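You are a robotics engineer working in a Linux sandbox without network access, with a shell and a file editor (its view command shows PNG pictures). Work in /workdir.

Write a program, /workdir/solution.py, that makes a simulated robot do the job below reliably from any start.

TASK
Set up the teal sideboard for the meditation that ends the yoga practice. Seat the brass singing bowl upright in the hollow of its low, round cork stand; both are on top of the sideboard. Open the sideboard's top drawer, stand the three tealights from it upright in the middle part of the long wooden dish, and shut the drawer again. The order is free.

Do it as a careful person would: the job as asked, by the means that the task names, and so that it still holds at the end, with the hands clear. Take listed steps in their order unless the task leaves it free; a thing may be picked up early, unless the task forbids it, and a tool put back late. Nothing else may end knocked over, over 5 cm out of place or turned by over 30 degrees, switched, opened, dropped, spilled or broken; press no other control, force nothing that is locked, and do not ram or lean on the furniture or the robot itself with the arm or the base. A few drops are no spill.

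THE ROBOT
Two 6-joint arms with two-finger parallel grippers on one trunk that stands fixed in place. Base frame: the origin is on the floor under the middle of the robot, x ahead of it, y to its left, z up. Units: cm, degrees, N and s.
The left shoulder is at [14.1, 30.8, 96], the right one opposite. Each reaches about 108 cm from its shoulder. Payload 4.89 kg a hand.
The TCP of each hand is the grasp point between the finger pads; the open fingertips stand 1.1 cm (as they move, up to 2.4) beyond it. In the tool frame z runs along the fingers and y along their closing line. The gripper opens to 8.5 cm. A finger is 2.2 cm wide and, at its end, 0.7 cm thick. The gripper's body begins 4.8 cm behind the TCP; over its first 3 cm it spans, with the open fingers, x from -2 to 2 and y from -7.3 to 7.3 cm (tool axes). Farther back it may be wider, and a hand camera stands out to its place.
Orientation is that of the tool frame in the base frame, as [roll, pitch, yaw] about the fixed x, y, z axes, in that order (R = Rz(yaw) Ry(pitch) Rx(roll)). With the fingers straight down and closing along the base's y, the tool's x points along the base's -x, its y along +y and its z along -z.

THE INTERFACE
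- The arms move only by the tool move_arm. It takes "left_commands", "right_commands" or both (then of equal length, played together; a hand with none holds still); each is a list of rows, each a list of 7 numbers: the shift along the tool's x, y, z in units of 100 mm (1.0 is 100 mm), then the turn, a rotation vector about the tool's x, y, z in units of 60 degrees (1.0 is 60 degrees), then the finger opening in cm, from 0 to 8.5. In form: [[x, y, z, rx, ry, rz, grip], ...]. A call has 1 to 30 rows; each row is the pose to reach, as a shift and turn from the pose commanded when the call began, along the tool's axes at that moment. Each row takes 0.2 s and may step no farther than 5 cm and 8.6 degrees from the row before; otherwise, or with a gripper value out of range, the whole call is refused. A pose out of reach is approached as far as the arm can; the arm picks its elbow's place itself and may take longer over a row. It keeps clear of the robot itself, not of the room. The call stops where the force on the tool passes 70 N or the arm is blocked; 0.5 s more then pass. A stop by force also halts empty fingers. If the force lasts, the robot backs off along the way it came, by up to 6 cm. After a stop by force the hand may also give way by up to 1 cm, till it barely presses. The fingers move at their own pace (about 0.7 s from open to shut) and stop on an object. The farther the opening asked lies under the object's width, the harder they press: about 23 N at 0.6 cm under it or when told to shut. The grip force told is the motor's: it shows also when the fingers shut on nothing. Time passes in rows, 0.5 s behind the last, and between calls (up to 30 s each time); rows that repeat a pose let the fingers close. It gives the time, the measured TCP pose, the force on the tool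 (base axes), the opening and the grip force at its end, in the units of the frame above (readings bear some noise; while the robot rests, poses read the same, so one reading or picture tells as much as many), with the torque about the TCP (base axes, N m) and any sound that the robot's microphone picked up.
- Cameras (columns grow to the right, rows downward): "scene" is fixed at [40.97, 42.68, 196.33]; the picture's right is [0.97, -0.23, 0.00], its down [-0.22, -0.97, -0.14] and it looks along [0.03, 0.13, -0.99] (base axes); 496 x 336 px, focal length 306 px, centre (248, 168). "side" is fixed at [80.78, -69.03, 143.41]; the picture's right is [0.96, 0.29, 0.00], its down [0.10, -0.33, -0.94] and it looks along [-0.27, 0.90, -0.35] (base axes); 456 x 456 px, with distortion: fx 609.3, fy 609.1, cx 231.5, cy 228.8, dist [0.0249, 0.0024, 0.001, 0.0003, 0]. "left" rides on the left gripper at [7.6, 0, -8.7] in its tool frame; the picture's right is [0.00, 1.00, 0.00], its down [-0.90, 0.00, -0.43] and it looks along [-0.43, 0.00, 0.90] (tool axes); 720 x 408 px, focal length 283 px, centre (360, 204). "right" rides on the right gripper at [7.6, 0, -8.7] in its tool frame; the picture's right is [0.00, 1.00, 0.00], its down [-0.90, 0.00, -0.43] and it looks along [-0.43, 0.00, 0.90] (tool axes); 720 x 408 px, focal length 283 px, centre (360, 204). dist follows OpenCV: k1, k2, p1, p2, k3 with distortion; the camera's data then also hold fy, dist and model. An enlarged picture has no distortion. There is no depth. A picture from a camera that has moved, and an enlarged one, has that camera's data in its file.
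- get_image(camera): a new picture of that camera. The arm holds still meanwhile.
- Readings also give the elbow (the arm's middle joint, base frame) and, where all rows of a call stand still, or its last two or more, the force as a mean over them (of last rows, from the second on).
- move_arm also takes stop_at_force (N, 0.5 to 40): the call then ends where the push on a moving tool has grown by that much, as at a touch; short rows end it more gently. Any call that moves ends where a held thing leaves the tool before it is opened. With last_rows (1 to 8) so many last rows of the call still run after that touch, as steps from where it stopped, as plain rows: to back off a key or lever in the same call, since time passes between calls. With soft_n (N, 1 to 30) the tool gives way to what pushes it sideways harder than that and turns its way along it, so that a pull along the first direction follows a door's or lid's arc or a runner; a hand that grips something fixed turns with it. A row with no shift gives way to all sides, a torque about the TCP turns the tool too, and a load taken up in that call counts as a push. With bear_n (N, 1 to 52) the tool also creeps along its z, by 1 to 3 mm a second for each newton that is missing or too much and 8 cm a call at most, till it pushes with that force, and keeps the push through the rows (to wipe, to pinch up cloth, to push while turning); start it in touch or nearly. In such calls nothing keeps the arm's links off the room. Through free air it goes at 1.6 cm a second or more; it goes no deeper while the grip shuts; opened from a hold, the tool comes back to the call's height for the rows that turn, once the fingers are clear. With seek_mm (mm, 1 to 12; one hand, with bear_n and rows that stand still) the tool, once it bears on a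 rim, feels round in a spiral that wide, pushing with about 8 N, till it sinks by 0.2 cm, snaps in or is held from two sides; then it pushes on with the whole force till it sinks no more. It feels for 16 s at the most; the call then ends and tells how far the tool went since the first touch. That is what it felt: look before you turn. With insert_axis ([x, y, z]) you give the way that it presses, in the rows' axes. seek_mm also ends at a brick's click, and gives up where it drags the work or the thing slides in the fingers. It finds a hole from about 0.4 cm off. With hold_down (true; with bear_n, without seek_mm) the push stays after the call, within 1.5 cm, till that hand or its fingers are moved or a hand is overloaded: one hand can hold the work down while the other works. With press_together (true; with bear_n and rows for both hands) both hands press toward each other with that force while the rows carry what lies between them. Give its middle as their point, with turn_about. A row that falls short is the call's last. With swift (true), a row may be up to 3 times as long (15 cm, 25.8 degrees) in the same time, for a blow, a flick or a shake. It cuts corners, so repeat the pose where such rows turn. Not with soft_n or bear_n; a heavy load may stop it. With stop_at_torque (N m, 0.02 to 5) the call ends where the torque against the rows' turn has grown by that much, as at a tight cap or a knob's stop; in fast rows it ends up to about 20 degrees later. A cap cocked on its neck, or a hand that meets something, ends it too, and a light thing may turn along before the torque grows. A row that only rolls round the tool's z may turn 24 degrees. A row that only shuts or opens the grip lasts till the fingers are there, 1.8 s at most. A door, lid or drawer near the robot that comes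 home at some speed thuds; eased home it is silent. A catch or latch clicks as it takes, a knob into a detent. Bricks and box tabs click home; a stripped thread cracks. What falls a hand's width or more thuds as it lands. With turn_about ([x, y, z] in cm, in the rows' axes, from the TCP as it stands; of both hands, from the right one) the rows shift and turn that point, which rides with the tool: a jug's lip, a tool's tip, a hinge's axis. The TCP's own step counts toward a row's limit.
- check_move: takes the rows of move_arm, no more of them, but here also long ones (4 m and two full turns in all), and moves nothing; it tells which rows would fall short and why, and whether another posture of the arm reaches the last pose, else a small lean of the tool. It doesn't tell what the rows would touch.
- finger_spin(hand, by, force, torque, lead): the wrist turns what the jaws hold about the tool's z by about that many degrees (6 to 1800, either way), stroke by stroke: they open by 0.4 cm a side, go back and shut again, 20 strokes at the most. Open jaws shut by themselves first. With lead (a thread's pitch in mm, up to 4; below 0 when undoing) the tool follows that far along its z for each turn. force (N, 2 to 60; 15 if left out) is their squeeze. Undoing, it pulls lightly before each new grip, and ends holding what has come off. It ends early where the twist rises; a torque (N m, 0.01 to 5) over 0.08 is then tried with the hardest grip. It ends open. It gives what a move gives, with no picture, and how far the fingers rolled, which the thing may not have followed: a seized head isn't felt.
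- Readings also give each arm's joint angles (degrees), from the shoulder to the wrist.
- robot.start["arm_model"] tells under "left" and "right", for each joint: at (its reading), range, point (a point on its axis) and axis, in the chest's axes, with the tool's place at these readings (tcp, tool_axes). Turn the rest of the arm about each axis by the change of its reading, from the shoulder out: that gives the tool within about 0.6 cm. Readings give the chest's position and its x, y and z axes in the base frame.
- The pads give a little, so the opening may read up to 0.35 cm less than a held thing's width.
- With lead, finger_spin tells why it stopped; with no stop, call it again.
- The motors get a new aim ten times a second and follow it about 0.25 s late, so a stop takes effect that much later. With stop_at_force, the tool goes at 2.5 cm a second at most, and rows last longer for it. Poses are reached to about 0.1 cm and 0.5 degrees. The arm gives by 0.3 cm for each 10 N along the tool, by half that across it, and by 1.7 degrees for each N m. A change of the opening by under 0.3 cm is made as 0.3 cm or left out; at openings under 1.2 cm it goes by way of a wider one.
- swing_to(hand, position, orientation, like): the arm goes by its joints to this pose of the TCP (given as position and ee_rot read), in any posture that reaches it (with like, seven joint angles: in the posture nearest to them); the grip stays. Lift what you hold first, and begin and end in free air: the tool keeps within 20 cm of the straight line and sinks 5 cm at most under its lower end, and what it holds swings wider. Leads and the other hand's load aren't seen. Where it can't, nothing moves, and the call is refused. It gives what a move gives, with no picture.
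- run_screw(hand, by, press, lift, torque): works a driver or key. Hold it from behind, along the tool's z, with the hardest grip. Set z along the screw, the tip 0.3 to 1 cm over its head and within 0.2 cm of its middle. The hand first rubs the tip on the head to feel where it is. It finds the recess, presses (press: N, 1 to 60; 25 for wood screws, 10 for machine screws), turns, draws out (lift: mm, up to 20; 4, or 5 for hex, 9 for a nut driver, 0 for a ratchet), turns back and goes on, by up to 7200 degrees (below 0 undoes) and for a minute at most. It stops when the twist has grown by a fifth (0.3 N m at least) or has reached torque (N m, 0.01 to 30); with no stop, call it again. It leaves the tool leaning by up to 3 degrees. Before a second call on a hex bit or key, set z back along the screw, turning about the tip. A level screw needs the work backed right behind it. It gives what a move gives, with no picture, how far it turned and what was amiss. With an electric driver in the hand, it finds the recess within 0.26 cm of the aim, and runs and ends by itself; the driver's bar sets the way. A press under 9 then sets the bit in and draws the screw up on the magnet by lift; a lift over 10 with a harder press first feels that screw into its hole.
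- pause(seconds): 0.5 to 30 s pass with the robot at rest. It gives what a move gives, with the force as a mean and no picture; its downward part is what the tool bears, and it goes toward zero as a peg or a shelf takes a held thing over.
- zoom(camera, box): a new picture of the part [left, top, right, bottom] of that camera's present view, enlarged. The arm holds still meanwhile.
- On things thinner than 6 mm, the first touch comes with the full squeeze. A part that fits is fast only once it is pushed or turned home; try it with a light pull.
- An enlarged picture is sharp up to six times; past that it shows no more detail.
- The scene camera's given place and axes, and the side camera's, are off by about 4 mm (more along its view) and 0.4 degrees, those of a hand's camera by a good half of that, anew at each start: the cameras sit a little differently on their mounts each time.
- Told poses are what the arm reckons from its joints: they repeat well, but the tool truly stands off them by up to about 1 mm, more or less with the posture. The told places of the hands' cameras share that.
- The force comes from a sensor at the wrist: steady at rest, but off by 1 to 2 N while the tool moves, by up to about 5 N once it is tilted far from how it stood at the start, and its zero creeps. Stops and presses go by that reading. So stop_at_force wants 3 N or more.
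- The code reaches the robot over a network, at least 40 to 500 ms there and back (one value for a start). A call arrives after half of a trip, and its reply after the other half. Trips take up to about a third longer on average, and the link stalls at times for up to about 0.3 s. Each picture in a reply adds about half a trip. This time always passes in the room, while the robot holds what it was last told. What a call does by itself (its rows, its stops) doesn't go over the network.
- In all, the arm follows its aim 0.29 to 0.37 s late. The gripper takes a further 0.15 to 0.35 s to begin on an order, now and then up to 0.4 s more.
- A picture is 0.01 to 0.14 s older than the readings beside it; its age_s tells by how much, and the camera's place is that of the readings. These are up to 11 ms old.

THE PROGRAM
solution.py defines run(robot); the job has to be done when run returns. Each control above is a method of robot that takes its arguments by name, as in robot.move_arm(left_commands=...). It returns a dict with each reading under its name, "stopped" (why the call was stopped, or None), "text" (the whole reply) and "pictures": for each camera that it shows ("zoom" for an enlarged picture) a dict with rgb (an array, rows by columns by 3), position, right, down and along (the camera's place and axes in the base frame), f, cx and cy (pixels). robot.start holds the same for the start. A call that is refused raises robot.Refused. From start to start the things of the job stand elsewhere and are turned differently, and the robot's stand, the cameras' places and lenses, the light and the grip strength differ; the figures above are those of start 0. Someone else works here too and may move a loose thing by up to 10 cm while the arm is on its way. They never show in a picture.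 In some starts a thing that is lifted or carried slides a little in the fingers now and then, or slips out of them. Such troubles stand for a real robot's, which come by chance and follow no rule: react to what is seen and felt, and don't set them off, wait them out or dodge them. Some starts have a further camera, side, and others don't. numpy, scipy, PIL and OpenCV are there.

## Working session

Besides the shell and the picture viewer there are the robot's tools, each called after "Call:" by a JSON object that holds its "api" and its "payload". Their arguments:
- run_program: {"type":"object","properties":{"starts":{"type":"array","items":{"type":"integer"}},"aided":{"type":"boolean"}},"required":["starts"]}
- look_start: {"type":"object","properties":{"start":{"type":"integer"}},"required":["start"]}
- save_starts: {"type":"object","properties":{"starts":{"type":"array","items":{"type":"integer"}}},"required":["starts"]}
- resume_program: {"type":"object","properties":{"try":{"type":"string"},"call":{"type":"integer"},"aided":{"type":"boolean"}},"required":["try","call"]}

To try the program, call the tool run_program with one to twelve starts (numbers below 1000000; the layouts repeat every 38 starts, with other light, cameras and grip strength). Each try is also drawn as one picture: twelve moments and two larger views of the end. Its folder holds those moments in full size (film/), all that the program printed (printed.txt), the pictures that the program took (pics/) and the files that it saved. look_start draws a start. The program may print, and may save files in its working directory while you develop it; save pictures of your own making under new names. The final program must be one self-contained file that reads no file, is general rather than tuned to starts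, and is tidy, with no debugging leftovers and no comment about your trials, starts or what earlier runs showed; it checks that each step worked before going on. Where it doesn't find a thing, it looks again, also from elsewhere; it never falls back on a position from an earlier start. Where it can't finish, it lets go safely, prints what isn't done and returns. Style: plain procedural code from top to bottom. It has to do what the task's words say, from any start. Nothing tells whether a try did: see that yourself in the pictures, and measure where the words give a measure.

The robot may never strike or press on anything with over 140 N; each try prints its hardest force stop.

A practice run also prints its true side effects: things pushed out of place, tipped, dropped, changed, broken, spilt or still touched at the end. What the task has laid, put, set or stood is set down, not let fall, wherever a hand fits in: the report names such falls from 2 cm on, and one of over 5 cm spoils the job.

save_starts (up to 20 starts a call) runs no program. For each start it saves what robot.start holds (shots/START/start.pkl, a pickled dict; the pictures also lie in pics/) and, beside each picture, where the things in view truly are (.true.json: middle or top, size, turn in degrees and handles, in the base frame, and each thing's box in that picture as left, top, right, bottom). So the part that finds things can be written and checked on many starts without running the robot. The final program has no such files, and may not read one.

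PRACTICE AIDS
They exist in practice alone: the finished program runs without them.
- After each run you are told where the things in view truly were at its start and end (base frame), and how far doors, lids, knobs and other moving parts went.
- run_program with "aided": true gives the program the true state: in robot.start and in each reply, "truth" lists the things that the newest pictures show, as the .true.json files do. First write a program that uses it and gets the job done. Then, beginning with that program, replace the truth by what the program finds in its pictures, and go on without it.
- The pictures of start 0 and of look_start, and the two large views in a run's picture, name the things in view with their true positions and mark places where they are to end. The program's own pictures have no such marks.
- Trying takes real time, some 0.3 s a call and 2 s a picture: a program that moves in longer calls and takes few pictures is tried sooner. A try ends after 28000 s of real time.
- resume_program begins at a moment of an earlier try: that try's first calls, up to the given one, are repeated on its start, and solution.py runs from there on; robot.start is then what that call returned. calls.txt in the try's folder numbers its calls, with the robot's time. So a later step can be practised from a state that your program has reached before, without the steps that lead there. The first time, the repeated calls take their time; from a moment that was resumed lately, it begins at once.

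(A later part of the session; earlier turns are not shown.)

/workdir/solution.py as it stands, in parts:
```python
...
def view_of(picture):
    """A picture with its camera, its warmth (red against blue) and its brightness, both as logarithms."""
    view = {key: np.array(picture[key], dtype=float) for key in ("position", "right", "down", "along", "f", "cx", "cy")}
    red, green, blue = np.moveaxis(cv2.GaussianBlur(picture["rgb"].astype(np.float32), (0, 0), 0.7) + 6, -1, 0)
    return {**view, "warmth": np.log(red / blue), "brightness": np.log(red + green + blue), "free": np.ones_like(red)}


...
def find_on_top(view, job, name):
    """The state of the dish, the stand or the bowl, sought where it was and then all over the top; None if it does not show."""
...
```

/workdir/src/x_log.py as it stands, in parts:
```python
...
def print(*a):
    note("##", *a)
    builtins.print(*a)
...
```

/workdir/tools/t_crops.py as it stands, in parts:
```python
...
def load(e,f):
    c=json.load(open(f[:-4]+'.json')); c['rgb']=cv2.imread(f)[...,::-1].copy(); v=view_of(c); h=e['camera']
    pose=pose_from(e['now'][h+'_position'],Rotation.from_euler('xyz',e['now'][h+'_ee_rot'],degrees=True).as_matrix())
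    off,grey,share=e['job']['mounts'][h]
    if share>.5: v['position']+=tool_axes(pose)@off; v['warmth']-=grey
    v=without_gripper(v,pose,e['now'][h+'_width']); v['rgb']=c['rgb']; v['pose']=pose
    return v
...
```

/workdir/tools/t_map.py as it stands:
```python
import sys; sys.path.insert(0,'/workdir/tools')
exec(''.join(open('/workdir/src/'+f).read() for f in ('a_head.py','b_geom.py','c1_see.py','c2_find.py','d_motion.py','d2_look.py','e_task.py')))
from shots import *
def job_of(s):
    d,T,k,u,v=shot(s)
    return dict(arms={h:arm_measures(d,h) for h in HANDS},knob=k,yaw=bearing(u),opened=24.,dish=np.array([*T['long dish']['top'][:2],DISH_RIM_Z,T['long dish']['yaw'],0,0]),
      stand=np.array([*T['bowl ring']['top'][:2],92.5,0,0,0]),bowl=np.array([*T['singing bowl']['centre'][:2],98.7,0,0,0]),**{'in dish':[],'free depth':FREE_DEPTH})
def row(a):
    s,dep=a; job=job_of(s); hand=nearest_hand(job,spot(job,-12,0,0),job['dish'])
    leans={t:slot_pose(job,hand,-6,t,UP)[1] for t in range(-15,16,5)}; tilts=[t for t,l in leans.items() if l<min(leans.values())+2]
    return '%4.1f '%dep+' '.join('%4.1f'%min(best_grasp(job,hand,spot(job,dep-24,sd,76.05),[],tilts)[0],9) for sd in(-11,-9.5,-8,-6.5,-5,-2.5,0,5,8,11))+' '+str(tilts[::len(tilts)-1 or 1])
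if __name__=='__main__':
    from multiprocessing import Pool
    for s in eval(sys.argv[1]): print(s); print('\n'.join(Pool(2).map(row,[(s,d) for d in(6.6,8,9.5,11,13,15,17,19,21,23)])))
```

View /workdir/view/slip_52104.png

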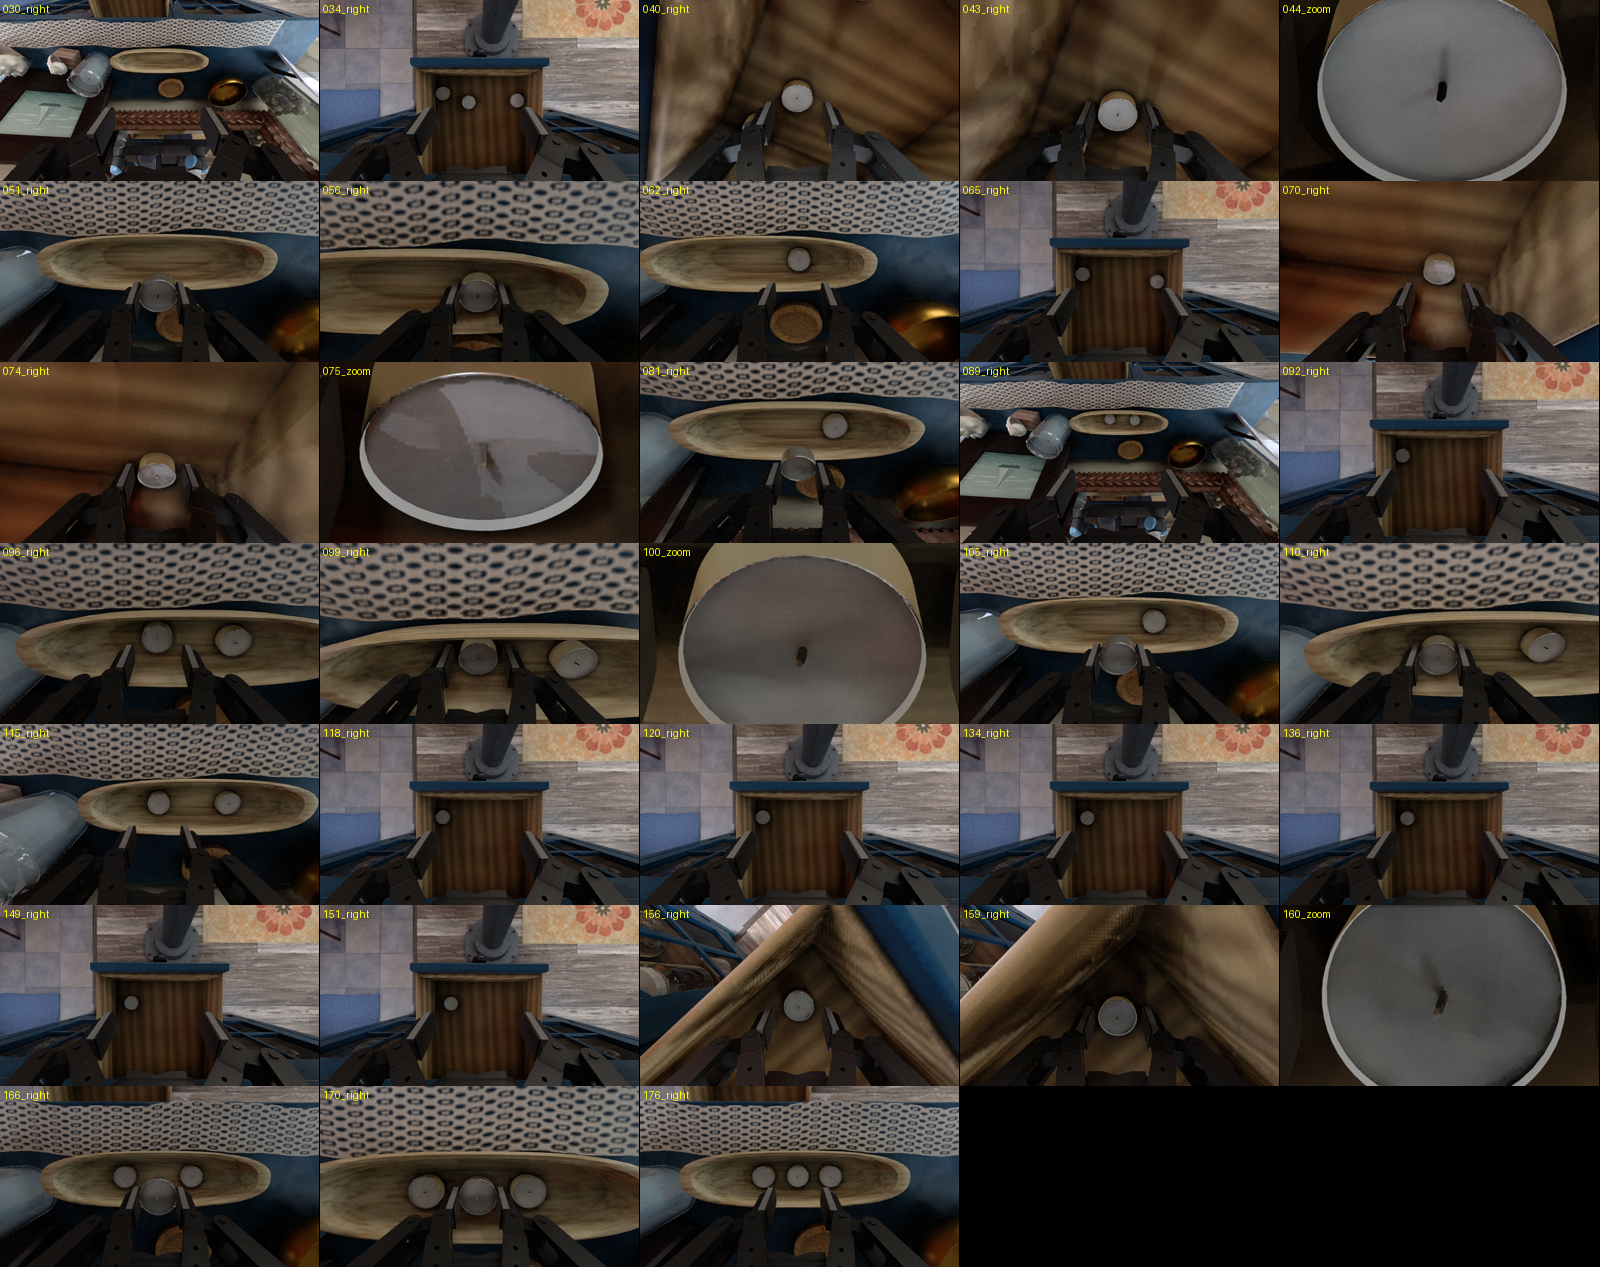

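Call:
{"api": "run_program", "payload": {"starts": [60002,60019,60020,60021,60022,60026,60030,60033,60035,60036,60037,60039]}}

```text
start 60002: the program ran to its end; ended at 455 s after 169 calls; force stops 0; side effects: none; picture: runs/051_start60002/film.png
truly, at the start (base frame, cm): singing bowl middle [44.5, 81.3, 94.7], turned -45.0 degrees; bowl ring top [67.7, 75.8, 91.3], turned 18.0 degrees; top drawer of the sideboard middle [69.3, 48.2, 78.3], slid to 0.0 (shut 0.0, open 24.0); long dish top [62.0, 55.7, 91.3], turned -45.0 degrees; long wooden dish middle [62.0, 55.7, 93.0], turned -45.0 degrees; lace runner middle [65.1, 40.7, 90.5], its own corners [[23.6, 75.9, 90.6], [99.7, -0.7, 90.6], [106.0, 4.9, 90.6], [29.9, 81.5, 90.6]], 100% lying open
truly, at the end (base frame, cm): singing bowl middle [64.8, 72.7, 95.7], turned -40.0 degrees; bowl ring top [64.8, 72.7, 91.3], turned 18.0 degrees; top drawer of the sideboard middle [69.3, 48.2, 78.3], slid to 0.0 (shut 0.0, open 24.0); tealight middle [66.2, 51.6, 92.1], turned -74.0 degrees; long dish top [62.0, 55.7, 91.3], turned -45.0 degrees; tealight middle [57.6, 60.1, 92.1], turned 57.0 degrees; tealight middle [61.7, 55.9, 92.1], turned -89.0 degrees; long wooden dish middle [62.0, 55.7, 93.0], turned -45.0 degrees
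truly, parts that move: top drawer of the sideboard slides from 0 (shut) to 240 (open) mm: 0 at the start, 0 to 240 on the way, 0 at the end; second drawer of the sideboard slides from 0 (shut) to 240 (open) mm: 0 at the start, 0 to 0 on the way, 0 at the end; middle drawer of the sideboard slides from 0 (shut) to 240 (open) mm: 0 at the start, 0 to 0 on the way, 0 at the end; left glass door of the sideboard turns from 0 (shut) to 105 (open) degrees: 0 at the start, 0 to 0 on the way, 0 at the end; right glass door of the sideboard turns from 0 (shut) to 105 (open) degrees: 0 at the start, 0 to 0 on the way, 0 at the end

start 60019: the program ran to its end; ended at 428 s after 170 calls; force stops 0; side effects: none; picture: runs/051_start60019/film.png
truly, at the start (base frame, cm): singing bowl middle [87.7, 30.8, 94.7], turned -90.0 degrees; bowl ring top [99.4, 15.4, 91.3], turned -88.0 degrees; top drawer of the sideboard middle [83.1, -10.0, 78.3], slid to 0.0 (shut 0.0, open 24.0); long dish top [83.2, 0.5, 91.3], turned -90.0 degrees; lace runner middle [74.8, -12.3, 90.5], its own corners [[70.4, 42.0, 90.6], [69.9, -66.0, 90.6], [78.4, -66.5, 90.6], [78.8, 41.5, 90.6]], 100% lying open; round white shell middle [82.0, -34.8, 99.9], turned -165.0 degrees; candle glass middle [86.2, -24.2, 98.0], turned -90.0 degrees; pale blue candle middle [86.2, -24.2, 96.6], turned -90.0 degrees; small wooden plinth middle [82.5, -34.2, 93.6], turned -100.0 degrees; long wooden dish middle [83.2, 0.5, 93.0], turned -90.0 degrees
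truly, at the end (base frame, cm): singing bowl middle [97.0, 15.3, 95.6], turned -85.0 degrees; bowl ring top [97.0, 15.3, 91.3], turned -88.0 degrees; top drawer of the sideboard middle [83.1, -10.0, 78.3], slid to 0.0 (shut 0.0, open 24.0); tealight middle [83.2, -5.5, 92.1], turned 147.0 degrees; long dish top [83.2, 0.5, 91.3], turned -90.0 degrees; tealight middle [83.2, 6.6, 92.1], turned 30.0 degrees; tealight middle [83.2, 0.6, 92.1], turned 170.0 degrees
truly, parts that move: top drawer of the sideboard slides from 0 (shut) to 240 (open) mm: 0 at the start, 0 to 240 on the way, 0 at the end; second drawer of the sideboard slides from 0 (shut) to 240 (open) mm: 0 at the start, 0 to 0 on the way, 0 at the end; middle drawer of the sideboard slides from 0 (shut) to 240 (open) mm: 0 at the start, 0 to 0 on the way, 0 at the end; left glass door of the sideboard turns from 0 (shut) to 105 (open) degrees: 0 at the start, 0 to 0 on the way, 0 at the end; right glass door of the sideboard turns from 0 (shut) to 105 (open) degrees: 0 at the start, 0 to 0 on the way, 0 at the end

start 60020: the program ran to its end; ended at 401 s after 168 calls; force stops 0; side effects: none; picture: runs/051_start60020/film.png
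truly, at the start (base frame, cm): singing bowl middle [92.4, 24.9, 94.7], turned -174.0 degrees; bowl ring top [98.3, 7.4, 91.3], turned -176.0 degrees; top drawer of the sideboard middle [83.1, -15.0, 78.3], slid to 0.0 (shut 0.0, open 24.0); long dish top [85.0, -7.6, 91.4], turned -1.0 degrees
truly, at the end (base frame, cm): singing bowl middle [97.1, 7.3, 95.6], turned -170.0 degrees; bowl ring top [97.1, 7.3, 91.3], turned -176.0 degrees; top drawer of the sideboard middle [83.1, -15.0, 78.3], slid to 0.0 (shut 0.0, open 24.0); tealight middle [78.7, -7.5, 92.2], turned 21.0 degrees; long dish top [85.0, -7.6, 91.3], turned -1.0 degrees; tealight middle [90.7, -8.0, 92.2], turned -133.0 degrees; tealight middle [84.4, -7.8, 92.2], turned -82.0 degrees
truly, parts that move: top drawer of the sideboard slides from 0 (shut) to 240 (open) mm: 0 at the start, 0 to 240 on the way, 0 at the end; second drawer of the sideboard slides from 0 (shut) to 240 (open) mm: 0 at the start, 0 to 0 on the way, 0 at the end; middle drawer of the sideboard slides from 0 (shut) to 240 (open) mm: 0 at the start, 0 to 0 on the way, 0 at the end; left glass door of the sideboard turns from 0 (shut) to 105 (open) degrees: 0 at the start, 0 to 0 on the way, 0 at the end; right glass door of the sideboard turns from 0 (shut) to 105 (open) degrees: 0 at the start, 0 to 0 on the way, 0 at the end

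start 60021: the program ran to its end; ended at 448 s after 166 calls; force stops 0; side effects: none; picture: runs/051_start60021/film.png
truly, at the start (base frame, cm): singing bowl middle [92.0, 29.3, 94.7], turned -6.0 degrees; bowl ring top [96.4, 5.8, 91.3], turned -137.0 degrees; top drawer of the sideboard middle [78.1, -10.0, 78.3], slid to 0.0 (shut 0.0, open 24.0); long dish top [78.2, 0.5, 91.3], turned -90.0 degrees; lace runner middle [69.8, -12.3, 90.5], its own corners [[65.4, 41.9, 90.6], [64.9, -66.0, 90.6], [73.4, -66.5, 90.6], [73.8, 41.5, 90.6]], 100% lying open
truly, at the end (base frame, cm): singing bowl middle [92.3, 5.8, 95.7], turned -3.0 degrees; bowl ring top [92.3, 5.7, 91.3], turned -137.0 degrees; top drawer of the sideboard middle [78.1, -10.0, 78.3], slid to 0.0 (shut 0.0, open 24.0); tealight middle [78.2, 0.8, 92.1], turned 54.0 degrees; long dish top [78.2, 0.5, 91.3], turned -90.0 degrees; tealight middle [78.1, -5.3, 92.1], turned 60.0 degrees; tealight middle [78.1, 6.7, 92.1], turned 61.0 degrees; white conch shell middle [77.7, -55.3, 96.8], turned -145.0 degrees; ink flower tile middle [81.6, 49.5, 98.7], turned -122.0 degrees
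truly, parts that move: top drawer of the sideboard slides from 0 (shut) to 240 (open) mm: 0 at the start, 0 to 240 on the way, 0 at the end; second drawer of the sideboard slides from 0 (shut) to 240 (open) mm: 0 at the start, 0 to 0 on the way, 0 at the end; middle drawer of the sideboard slides from 0 (shut) to 240 (open) mm: 0 at the start, 0 to 0 on the way, 0 at the end; right glass door of the sideboard turns from 0 (shut) to 105 (open) degrees: 0 at the start, 0 to 0 on the way, 0 at the end; left glass door of the sideboard turns from 0 (shut) to 105 (open) degrees: 0 at the start, 0 to 0 on the way, 0 at the end

start 60022: the program ran to its end; ended at 552 s after 216 calls; force stops 0; side effects: none; picture: runs/051_start60022/film.png
truly, at the start (base frame, cm): singing bowl middle [92.3, 27.7, 94.7], turned 0.0 degrees; bowl ring top [93.6, -1.1, 91.3], turned -37.0 degrees; top drawer of the sideboard middle [78.1, -15.0, 78.3], slid to 0.0 (shut 0.0, open 24.0); long dish top [78.2, -4.5, 91.3], turned -90.0 degrees; lace runner middle [69.8, -17.3, 90.5], its own corners [[65.4, 36.9, 90.6], [64.9, -71.0, 90.6], [73.4, -71.5, 90.6], [73.8, 36.5, 90.6]], 100% lying open; round white shell middle [77.0, -39.8, 99.9], turned -165.0 degrees; candle glass middle [81.2, -29.2, 98.0], turned -90.0 degrees; pale blue candle middle [81.2, -29.2, 96.6], turned -90.0 degrees; long wooden dish middle [78.2, -4.5, 93.0], turned -90.0 degrees; small wooden plinth middle [77.5, -39.2, 93.6], turned -100.0 degrees; ink flower tile middle [81.6, 44.5, 98.7], turned -122.0 degrees
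truly, at the end (base frame, cm): singing bowl middle [90.8, -0.9, 95.8], turned 12.0 degrees; bowl ring top [90.8, -0.9, 91.3], turned -33.0 degrees; top drawer of the sideboard middle [78.1, -15.0, 78.3], slid to 0.0 (shut 0.0, open 24.0); tealight middle [78.1, 1.6, 92.1], turned 58.0 degrees; long dish top [78.2, -4.5, 91.3], turned -90.0 degrees; tealight middle [78.0, -10.4, 92.1], turned -131.0 degrees; tealight middle [78.1, -4.4, 92.1], turned 133.0 degrees; white conch shell middle [77.7, -60.3, 96.8], turned -145.0 degrees
truly, parts that move: top drawer of the sideboard slides from 0 (shut) to 240 (open) mm: 0 at the start, 0 to 240 on the way, 0 at the end; second drawer of the sideboard slides from 0 (shut) to 240 (open) mm: 0 at the start, 0 to 0 on the way, 0 at the end; middle drawer of the sideboard slides from 0 (shut) to 240 (open) mm: 0 at the start, 0 to 0 on the way, 0 at the end; left glass door of the sideboard turns from 0 (shut) to 105 (open) degrees: 0 at the start, 0 to 0 on the way, 0 at the end; right glass door of the sideboard turns from 0 (shut) to 105 (open) degrees: 0 at the start, 0 to 0 on the way, 0 at the end
Setback: the bowl does not sit upright in the hollow.

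start 60026: the program ran to its end; ended at 374 s after 157 calls; force stops 0; side effects: none; picture: runs/051_start60026/film.png
truly, at the start (base frame, cm): singing bowl middle [89.9, 27.5, 94.7], turned -111.0 degrees; bowl ring top [87.3, 2.8, 91.3], turned -57.0 degrees; top drawer of the sideboard middle [73.1, -10.0, 78.3], slid to 0.0 (shut 0.0, open 24.0); long dish top [73.2, 0.5, 91.3], turned -90.0 degrees; lace runner middle [64.8, -12.3, 90.5], its own corners [[60.4, 42.0, 90.6], [59.9, -66.0, 90.6], [68.4, -66.5, 90.6], [68.8, 41.5, 90.6]], 100% lying open; round white shell middle [72.0, -34.8, 99.9], turned -165.0 degrees; candle glass middle [76.2, -24.2, 98.0], turned -90.0 degrees; pale blue candle middle [76.2, -24.2, 96.6], turned -90.0 degrees; long wooden dish middle [73.2, 0.5, 93.0], turned -90.0 degrees; small wooden plinth middle [72.5, -34.2, 93.6], turned -100.0 degrees
truly, at the end (base frame, cm): singing bowl middle [86.7, 2.6, 95.6], turned -106.0 degrees; bowl ring top [86.7, 2.6, 91.3], turned -58.0 degrees; top drawer of the sideboard middle [73.1, -10.0, 78.3], slid to -0.0 (shut 0.0, open 24.0); tealight middle [73.1, 6.6, 92.1], turned -95.0 degrees; long dish top [73.2, 0.5, 91.3], turned -90.0 degrees; tealight middle [73.2, 0.4, 92.1], turned -72.0 degrees; tealight middle [73.2, -5.4, 92.1], turned 101.0 degrees; white conch shell middle [72.7, -55.3, 96.8], turned -145.0 degrees; ink flower tile middle [76.6, 49.5, 98.7], turned -122.0 degrees; cork lid middle [87.5, 51.0, 126.6], turned -90.0 degrees; blue speckled glass ball middle [87.5, 51.0, 133.9], turned -90.0 degrees; carved stopper middle [85.0, 80.0, 102.1], turned -90.0 degrees
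truly, parts that move: top drawer of the sideboard slides from 0 (shut) to 240 (open) mm: 0 at the start, 0 to 240 on the way, -0 at the end; second drawer of the sideboard slides from 0 (shut) to 240 (open) mm: 0 at the start, 0 to 0 on the way, 0 at the end; middle drawer of the sideboard slides from 0 (shut) to 240 (open) mm: 0 at the start, 0 to 0 on the way, 0 at the end; left glass door of the sideboard turns from 0 (shut) to 105 (open) degrees: 0 at the start, 0 to 0 on the way, 0 at the end; right glass door of the sideboard turns from 0 (shut) to 105 (open) degrees: 0 at the start, 0 to 0 on the way, 0 at the end

start 60030: the program ran to its end; ended at 514 s after 198 calls; force stops 0; side effects: none; picture: runs/051_start60030/film.png
truly, at the start (base frame, cm): singing bowl middle [84.0, 21.0, 94.7], turned -90.0 degrees; bowl ring top [94.6, 0.9, 91.3], turned 61.0 degrees; top drawer of the sideboard middle [78.1, -20.0, 78.3], slid to 0.0 (shut 0.0, open 24.0); long dish top [76.5, -6.4, 91.3], turned 90.0 degrees; lace runner middle [69.8, -22.3, 90.5], its own corners [[65.4, 32.0, 90.6], [64.9, -76.0, 90.6], [73.4, -76.5, 90.6], [73.8, 31.5, 90.6]], 100% lying open; round white shell middle [77.0, -44.8, 99.9], turned -165.0 degrees; candle glass middle [81.2, -34.2, 98.0], turned -90.0 degrees; pale blue candle middle [81.2, -34.2, 96.6], turned -90.0 degrees; small wooden plinth middle [77.5, -44.2, 93.6], turned -100.0 degrees; long wooden dish middle [76.5, -6.4, 93.1], turned 90.0 degrees
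truly, at the end (base frame, cm): singing bowl middle [92.0, 0.7, 95.6], turned -85.0 degrees; bowl ring top [92.0, 0.7, 91.3], turned 61.0 degrees; top drawer of the sideboard middle [78.1, -20.0, 78.3], slid to 0.0 (shut 0.0, open 24.0); tealight middle [76.6, -0.5, 92.2], turned 171.0 degrees; long dish top [76.5, -6.4, 91.3], turned 90.0 degrees; tealight middle [76.6, -12.5, 92.2], turned 73.0 degrees; tealight middle [76.5, -6.6, 92.2], turned 95.0 degrees; white conch shell middle [77.7, -65.3, 96.8], turned -145.0 degrees; round white shell middle [77.0, -44.8, 99.9], turned -165.0 degrees
truly, parts that move: top drawer of the sideboard slides from 0 (shut) to 240 (open) mm: 0 at the start, 0 to 240 on the way, 0 at the end; second drawer of the sideboard slides from 0 (shut) to 240 (open) mm: 0 at the start, 0 to 0 on the way, 0 at the end; middle drawer of the sideboard slides from 0 (shut) to 240 (open) mm: 0 at the start, 0 to 0 on the way, 0 at the end; left glass door of the sideboard turns from 0 (shut) to 105 (open) degrees: 0 at the start, 0 to 0 on the way, 0 at the end; right glass door of the sideboard turns from 0 (shut) to 105 (open) degrees: 0 at the start, 0 to 0 on the way, 0 at the end

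start 60033: the program ran to its end; ended at 492 s after 205 calls; force stops 0; side effects: none; picture: runs/051_start60033/film.png
truly, at the start (base frame, cm): singing bowl middle [44.5, 81.3, 94.7], turned -45.0 degrees; bowl ring top [64.6, 76.0, 91.3], turned 96.0 degrees; top drawer of the sideboard middle [69.3, 48.2, 78.3], slid to 0.0 (shut 0.0, open 24.0); long dish top [62.0, 55.7, 91.3], turned -45.0 degrees; ink flower tile middle [29.8, 92.7, 98.7], turned -77.0 degrees; cork lid middle [36.4, 101.5, 126.6], turned -45.0 degrees; tall glass jar middle [36.4, 101.5, 107.7], turned -45.0 degrees; blue speckled glass ball middle [36.4, 101.5, 133.9], turned -45.0 degrees; carved stopper middle [14.1, 120.2, 102.1], turned -45.0 degrees
truly, at the end (base frame, cm): singing bowl middle [62.9, 74.0, 95.7], turned -40.0 degrees; bowl ring top [62.9, 74.1, 91.3], turned 95.0 degrees; top drawer of the sideboard middle [69.3, 48.2, 78.3], slid to -0.0 (shut 0.0, open 24.0); tealight middle [57.7, 60.0, 92.1], turned -63.0 degrees; long dish top [62.0, 55.7, 91.3], turned -45.0 degrees; tealight middle [66.0, 51.4, 92.1], turned 0.0 degrees; tealight middle [62.0, 55.7, 92.1], turned -4.0 degrees; long wooden dish middle [62.0, 55.7, 93.0], turned -45.0 degrees
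truly, parts that move: top drawer of the sideboard slides from 0 (shut) to 240 (open) mm: 0 at the start, 0 to 240 on the way, -0 at the end; second drawer of the sideboard slides from 0 (shut) to 240 (open) mm: 0 at the start, 0 to 0 on the way, 0 at the end; middle drawer of the sideboard slides from 0 (shut) to 240 (open) mm: 0 at the start, 0 to 0 on the way, 0 at the end; left glass door of the sideboard turns from 0 (shut) to 105 (open) degrees: 0 at the start, 0 to 0 on the way, 0 at the end; right glass door of the sideboard turns from 0 (shut) to 105 (open) degrees: 0 at the start, 0 to 0 on the way, 0 at the end
Setback: the tealight is not where it was.

start 60035: the program ran to its end; ended at 370 s after 150 calls; force stops 0; side effects: none; picture: runs/051_start60035/film.png
truly, at the start (base frame, cm): singing bowl middle [92.6, 30.2, 94.7], turned 165.0 degrees; bowl ring top [91.5, 8.0, 91.3], turned -90.0 degrees; top drawer of the sideboard middle [78.1, -10.0, 78.3], slid to 0.0 (shut 0.0, open 24.0); long dish top [75.2, 2.8, 91.4], turned 95.0 degrees; lace runner middle [69.8, -12.3, 90.5], its own corners [[65.4, 41.9, 90.6], [64.9, -66.0, 90.6], [73.4, -66.5, 90.6], [73.8, 41.5, 90.6]], 100% lying open
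truly, at the end (base frame, cm): singing bowl middle [91.6, 8.0, 95.7], turned 165.0 degrees; bowl ring top [91.6, 8.0, 91.3], turned -90.0 degrees; top drawer of the sideboard middle [78.1, -10.0, 78.3], slid to -0.0 (shut 0.0, open 24.0); tealight middle [74.7, 8.7, 92.2], turned 67.0 degrees; long dish top [75.2, 2.8, 91.4], turned 95.0 degrees; tealight middle [75.7, -3.2, 92.2], turned -1.0 degrees; tealight middle [75.2, 2.7, 92.2], turned -57.0 degrees; white conch shell middle [77.7, -55.3, 96.8], turned -145.0 degrees; ink flower tile middle [81.6, 49.5, 98.7], turned -122.0 degrees
truly, parts that move: top drawer of the sideboard slides from 0 (shut) to 240 (open) mm: 0 at the start, 0 to 240 on the way, -0 at the end; second drawer of the sideboard slides from 0 (shut) to 240 (open) mm: 0 at the start, 0 to 0 on the way, 0 at the end; middle drawer of the sideboard slides from 0 (shut) to 240 (open) mm: 0 at the start, 0 to 0 on the way, 0 at the end; left glass door of the sideboard turns from 0 (shut) to 105 (open) degrees: 0 at the start, 0 to 0 on the way, 0 at the end; right glass door of the sideboard turns from 0 (shut) to 105 (open) degrees: 0 at the start, 0 to 0 on the way, 0 at the end

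start 60036: the program ran to its end; ended at 364 s after 152 calls; force stops 0; side effects: none; picture: runs/051_start60036/film.png
truly, at the start (base frame, cm): singing bowl middle [93.2, 22.5, 94.7], turned -176.0 degrees; bowl ring top [100.5, 3.2, 91.3], turned 24.0 degrees; top drawer of the sideboard middle [83.1, -20.0, 78.3], slid to 0.0 (shut 0.0, open 24.0); long dish top [83.2, -9.5, 91.3], turned -90.0 degrees
truly, at the end (base frame, cm): singing bowl middle [97.6, 3.2, 95.6], turned -172.0 degrees; bowl ring top [97.6, 3.2, 91.3], turned 25.0 degrees; top drawer of the sideboard middle [83.1, -20.0, 78.3], slid to -0.0 (shut 0.0, open 24.0); tealight middle [83.0, -9.4, 92.1], turned -30.0 degrees; long dish top [83.2, -9.5, 91.3], turned -90.0 degrees; tealight middle [83.1, -15.4, 92.1], turned -151.0 degrees; tealight middle [83.1, -3.5, 92.1], turned -54.0 degrees; white conch shell middle [82.7, -65.3, 96.8], turned -145.0 degrees
truly, parts that move: top drawer of the sideboard slides from 0 (shut) to 240 (open) mm: 0 at the start, 0 to 240 on the way, -0 at the end; second drawer of the sideboard slides from 0 (shut) to 240 (open) mm: 0 at the start, 0 to 0 on the way, 0 at the end; middle drawer of the sideboard slides from 0 (shut) to 240 (open) mm: 0 at the start, 0 to 0 on the way, 0 at the end; right glass door of the sideboard turns from 0 (shut) to 105 (open) degrees: 0 at the start, 0 to 0 on the way, 0 at the end; left glass door of the sideboard turns from 0 (shut) to 105 (open) degrees: 0 at the start, 0 to 0 on the way, 0 at the end

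start 60037: the program ran to its end; ended at 357 s after 149 calls; force stops 0; side effects: none; picture: runs/051_start60037/film.png
truly, at the start (base frame, cm): singing bowl middle [84.0, 31.0, 94.7], turned -90.0 degrees; bowl ring top [91.4, 15.4, 91.3], turned 90.0 degrees; top drawer of the sideboard middle [78.1, -10.0, 78.3], slid to 0.0 (shut 0.0, open 24.0); long dish top [81.0, -1.3, 91.3], turned -11.0 degrees; lace runner middle [69.8, -12.3, 90.5], its own corners [[65.4, 42.0, 90.6], [64.9, -66.0, 90.6], [73.4, -66.5, 90.6], [73.8, 41.5, 90.6]], 100% lying open; round white shell middle [77.0, -34.8, 99.9], turned -165.0 degrees
truly, at the end (base frame, cm): singing bowl middle [91.3, 15.2, 95.6], turned -84.0 degrees; bowl ring top [91.3, 15.3, 91.3], turned 90.0 degrees; top drawer of the sideboard middle [78.1, -10.0, 78.3], slid to 0.0 (shut 0.0, open 24.0); tealight middle [75.2, -0.1, 92.2], turned 144.0 degrees; long dish top [81.0, -1.3, 91.3], turned -11.0 degrees; tealight middle [86.9, -2.5, 92.2], turned 37.0 degrees; tealight middle [80.8, -1.6, 92.2], turned -139.0 degrees; white conch shell middle [77.7, -55.3, 96.8], turned -145.0 degrees; ink flower tile middle [81.6, 49.5, 98.7], turned -122.0 degrees
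truly, parts that move: top drawer of the sideboard slides from 0 (shut) to 240 (open) mm: 0 at the start, 0 to 240 on the way, 0 at the end; second drawer of the sideboard slides from 0 (shut) to 240 (open) mm: 0 at the start, 0 to 0 on the way, 0 at the end; middle drawer of the sideboard slides from 0 (shut) to 240 (open) mm: 0 at the start, 0 to 0 on the way, 0 at the end; left glass door of the sideboard turns from 0 (shut) to 105 (open) degrees: 0 at the start, 0 to 0 on the way, 0 at the end; right glass door of the sideboard turns from 0 (shut) to 105 (open) degrees: 0 at the start, 0 to 0 on the way, 0 at the end

start 60039: the program ran to its end; ended at 484 s after 178 calls; force stops 0; side effects: none; picture: runs/051_start60039/film.png
truly, at the start (base frame, cm): singing bowl middle [93.2, 26.0, 94.7], turned -176.0 degrees; bowl ring top [94.0, 7.2, 91.3], turned -70.0 degrees; top drawer of the sideboard middle [78.1, -10.0, 78.3], slid to 0.0 (shut 0.0, open 24.0); long dish top [78.2, 0.5, 91.3], turned -90.0 degrees; lace runner middle [69.8, -12.3, 90.5], its own corners [[65.4, 42.0, 90.6], [64.9, -66.0, 90.6], [73.4, -66.5, 90.6], [73.8, 41.5, 90.6]], 100% lying open; round white shell middle [77.0, -34.8, 99.9], turned -165.0 degrees; candle glass middle [81.2, -24.2, 98.0], turned -90.0 degrees; pale blue candle middle [81.2, -24.2, 96.6], turned -90.0 degrees
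truly, at the end (base frame, cm): singing bowl middle [91.9, 7.2, 95.7], turned -175.0 degrees; bowl ring top [91.9, 7.2, 91.3], turned -70.0 degrees; top drawer of the sideboard middle [78.1, -10.0, 78.3], slid to 0.0 (shut 0.0, open 24.0); tealight middle [78.1, -5.4, 92.1], turned 146.0 degrees; long dish top [78.2, 0.5, 91.3], turned -90.0 degrees; tealight middle [78.2, 6.6, 92.1], turned -79.0 degrees; tealight middle [78.3, 0.5, 92.1], turned -98.0 degrees; white conch shell middle [77.7, -55.3, 96.8], turned -145.0 degrees; ink flower tile middle [81.6, 49.5, 98.7], turned -122.0 degrees
truly, parts that move: top drawer of the sideboard slides from 0 (shut) to 240 (open) mm: 0 at the start, 0 to 240 on the way, 0 at the end; second drawer of the sideboard slides from 0 (shut) to 240 (open) mm: 0 at the start, 0 to 0 on the way, 0 at the end; middle drawer of the sideboard slides from 0 (shut) to 240 (open) mm: 0 at the start, 0 to 0 on the way, 0 at the end; left glass door of the sideboard turns from 0 (shut) to 105 (open) degrees: 0 at the start, 0 to 0 on the way, 0 at the end; right glass door of the sideboard turns from 0 (shut) to 105 (open) degrees: 0 at the start, 0 to 0 on the way, 0 at the end
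```

```bash
cd /workdir; cmp solution.py keep/solution_v4.py && echo same; python - <<'E'
import sys; sys.path.insert(0,'/workdir/tools')
from t_map import *
from PIL import Image, ImageDraw
D='/workdir/runs/051_start60022/pics/'
fs=[f for f in sorted(glob.glob(D+'*.png')) if ('left' in f or 'right' in f)][-15:]
W,H=480,272
im=Image.new('RGB',(W*3,H*5))
for i,f in enumerate(fs):
    t=Image.open(f).convert('RGB').resize((W,H)); ImageDraw.Draw(t).text((3,3),f.split('/')[-1][:-4],fill=(255,255,0)); im.paste(t,((i%3)*W,(i//3)*H))
im.save('/workdir/view/reseat_60022.png')
job=job_of(20)
for f in fs:
    pic={**json.load(open(f[:-4]+'.json')),'rgb':np.array(Image.open(f).convert('RGB'))}
    job['bowl']=np.array([90.8,-0.9,99.65,0,0,0])
    s=find_on_top(view_of(pic),job,'bowl')
    print(f.split('/')[-1], None if s is None else (np.round(s[:3],1).tolist(), round(float(np.hypot(*s[4:])),1)))
E
```

```text
same
185_left.png None
187_left.png ([92.4, 27.9, 98.5], 2.2)
190_left.png ([92.3, 27.9, 98.4], 0.9)
194_left.png ([92.3, 27.9, 98.2], 1.8)
200_left.png None
203_left.png ([88.5, -0.6, 99.6], 5.3)
216_left.png ([91.8, -0.6, 99.6], 8.4)
220_right.png ([89.7, -0.4, 100.0], 9.6)
225_right.png ([91.8, -1.0, 99.7], 6.4)
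228_right.png ([91.8, -1.0, 99.6], 6.2)
231_right.png ([91.8, -0.9, 99.7], 7.7)
236_right.png None
238_right.png None
250_right.png ([90.7, -1.3, 99.7], 5.4)
255_right.png ([90.5, -1.0, 99.2], 4.4)
```

View /workdir/view/reseat_60022.png

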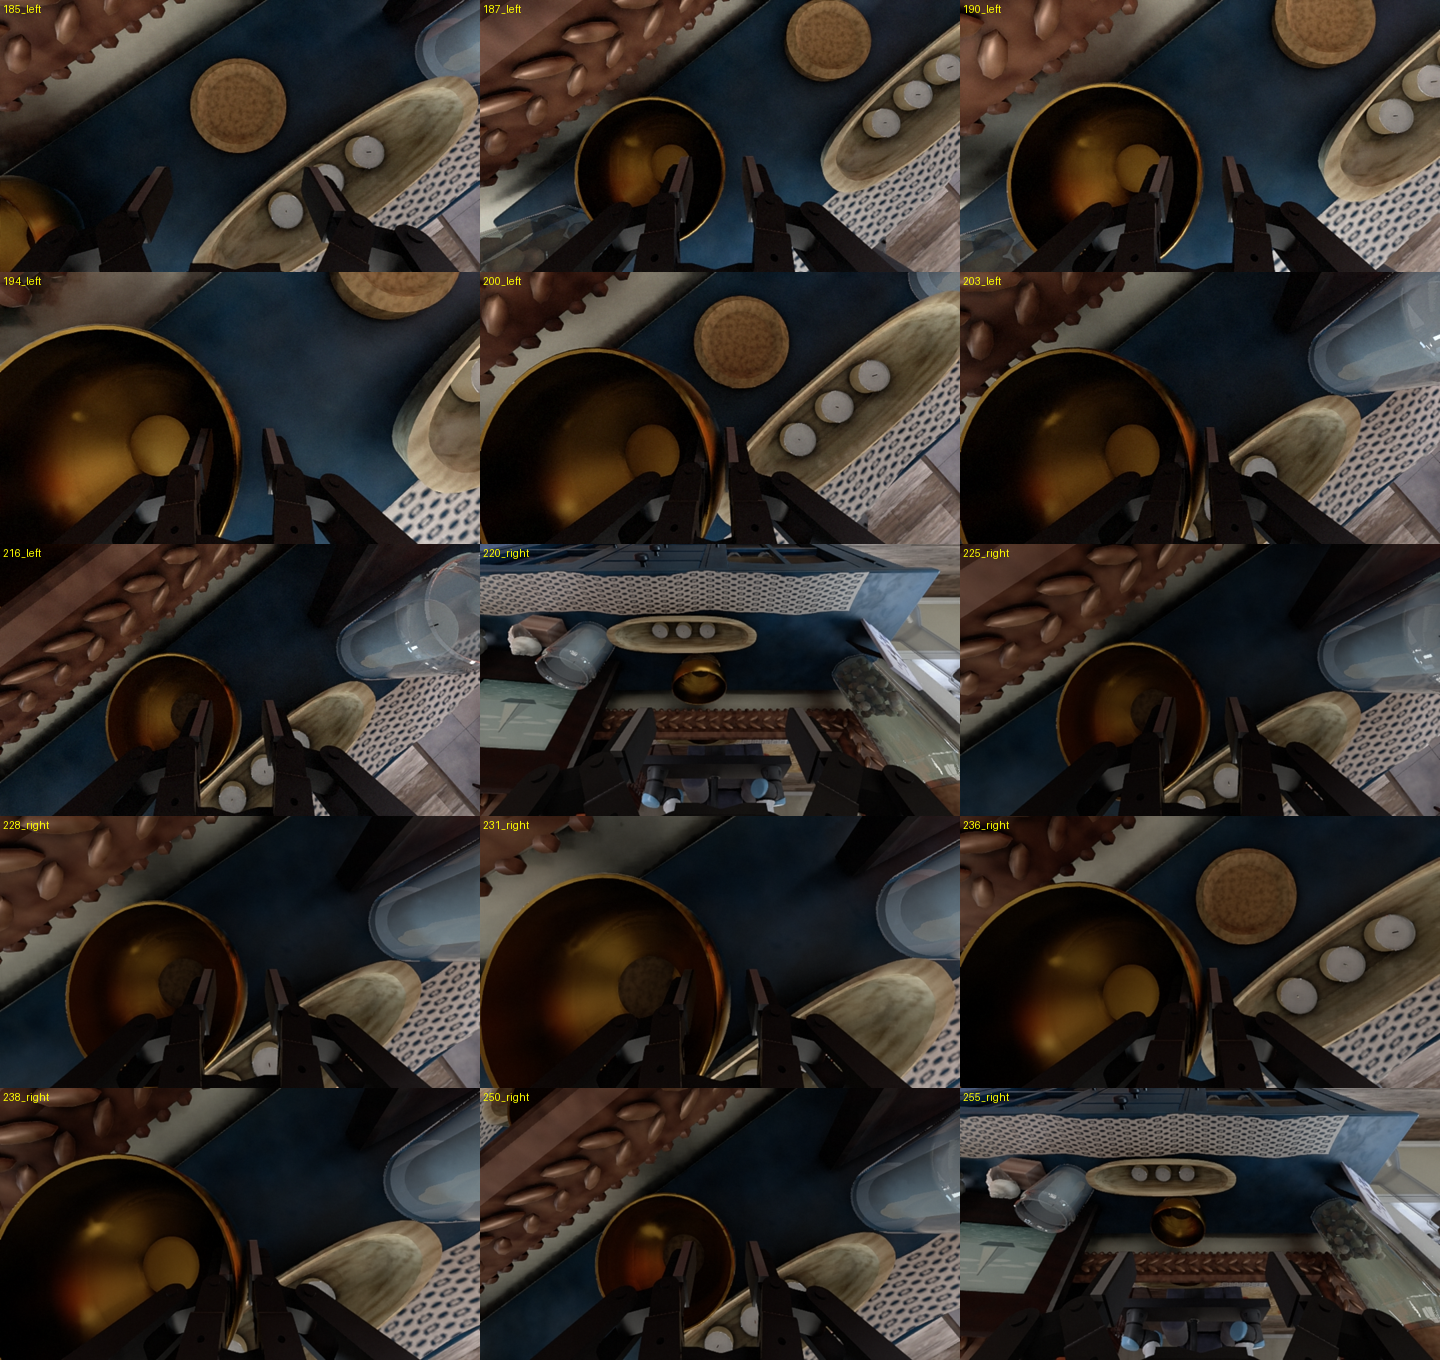

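```bash
cd /workdir && cmp solution.py keep/solution_v4.py && echo "identical to tested v4" && python3 -m py_compile solution.py && echo compiles && wc -l solution.py && grep -nE "open\(|pickle|truth|imwrite|\.save\(|np\.load|json" solution.py || echo "no file access or practice aids found"
```

```text
identical to tested v4
compiles
1374 solution.py
no file access or practice aids found
```

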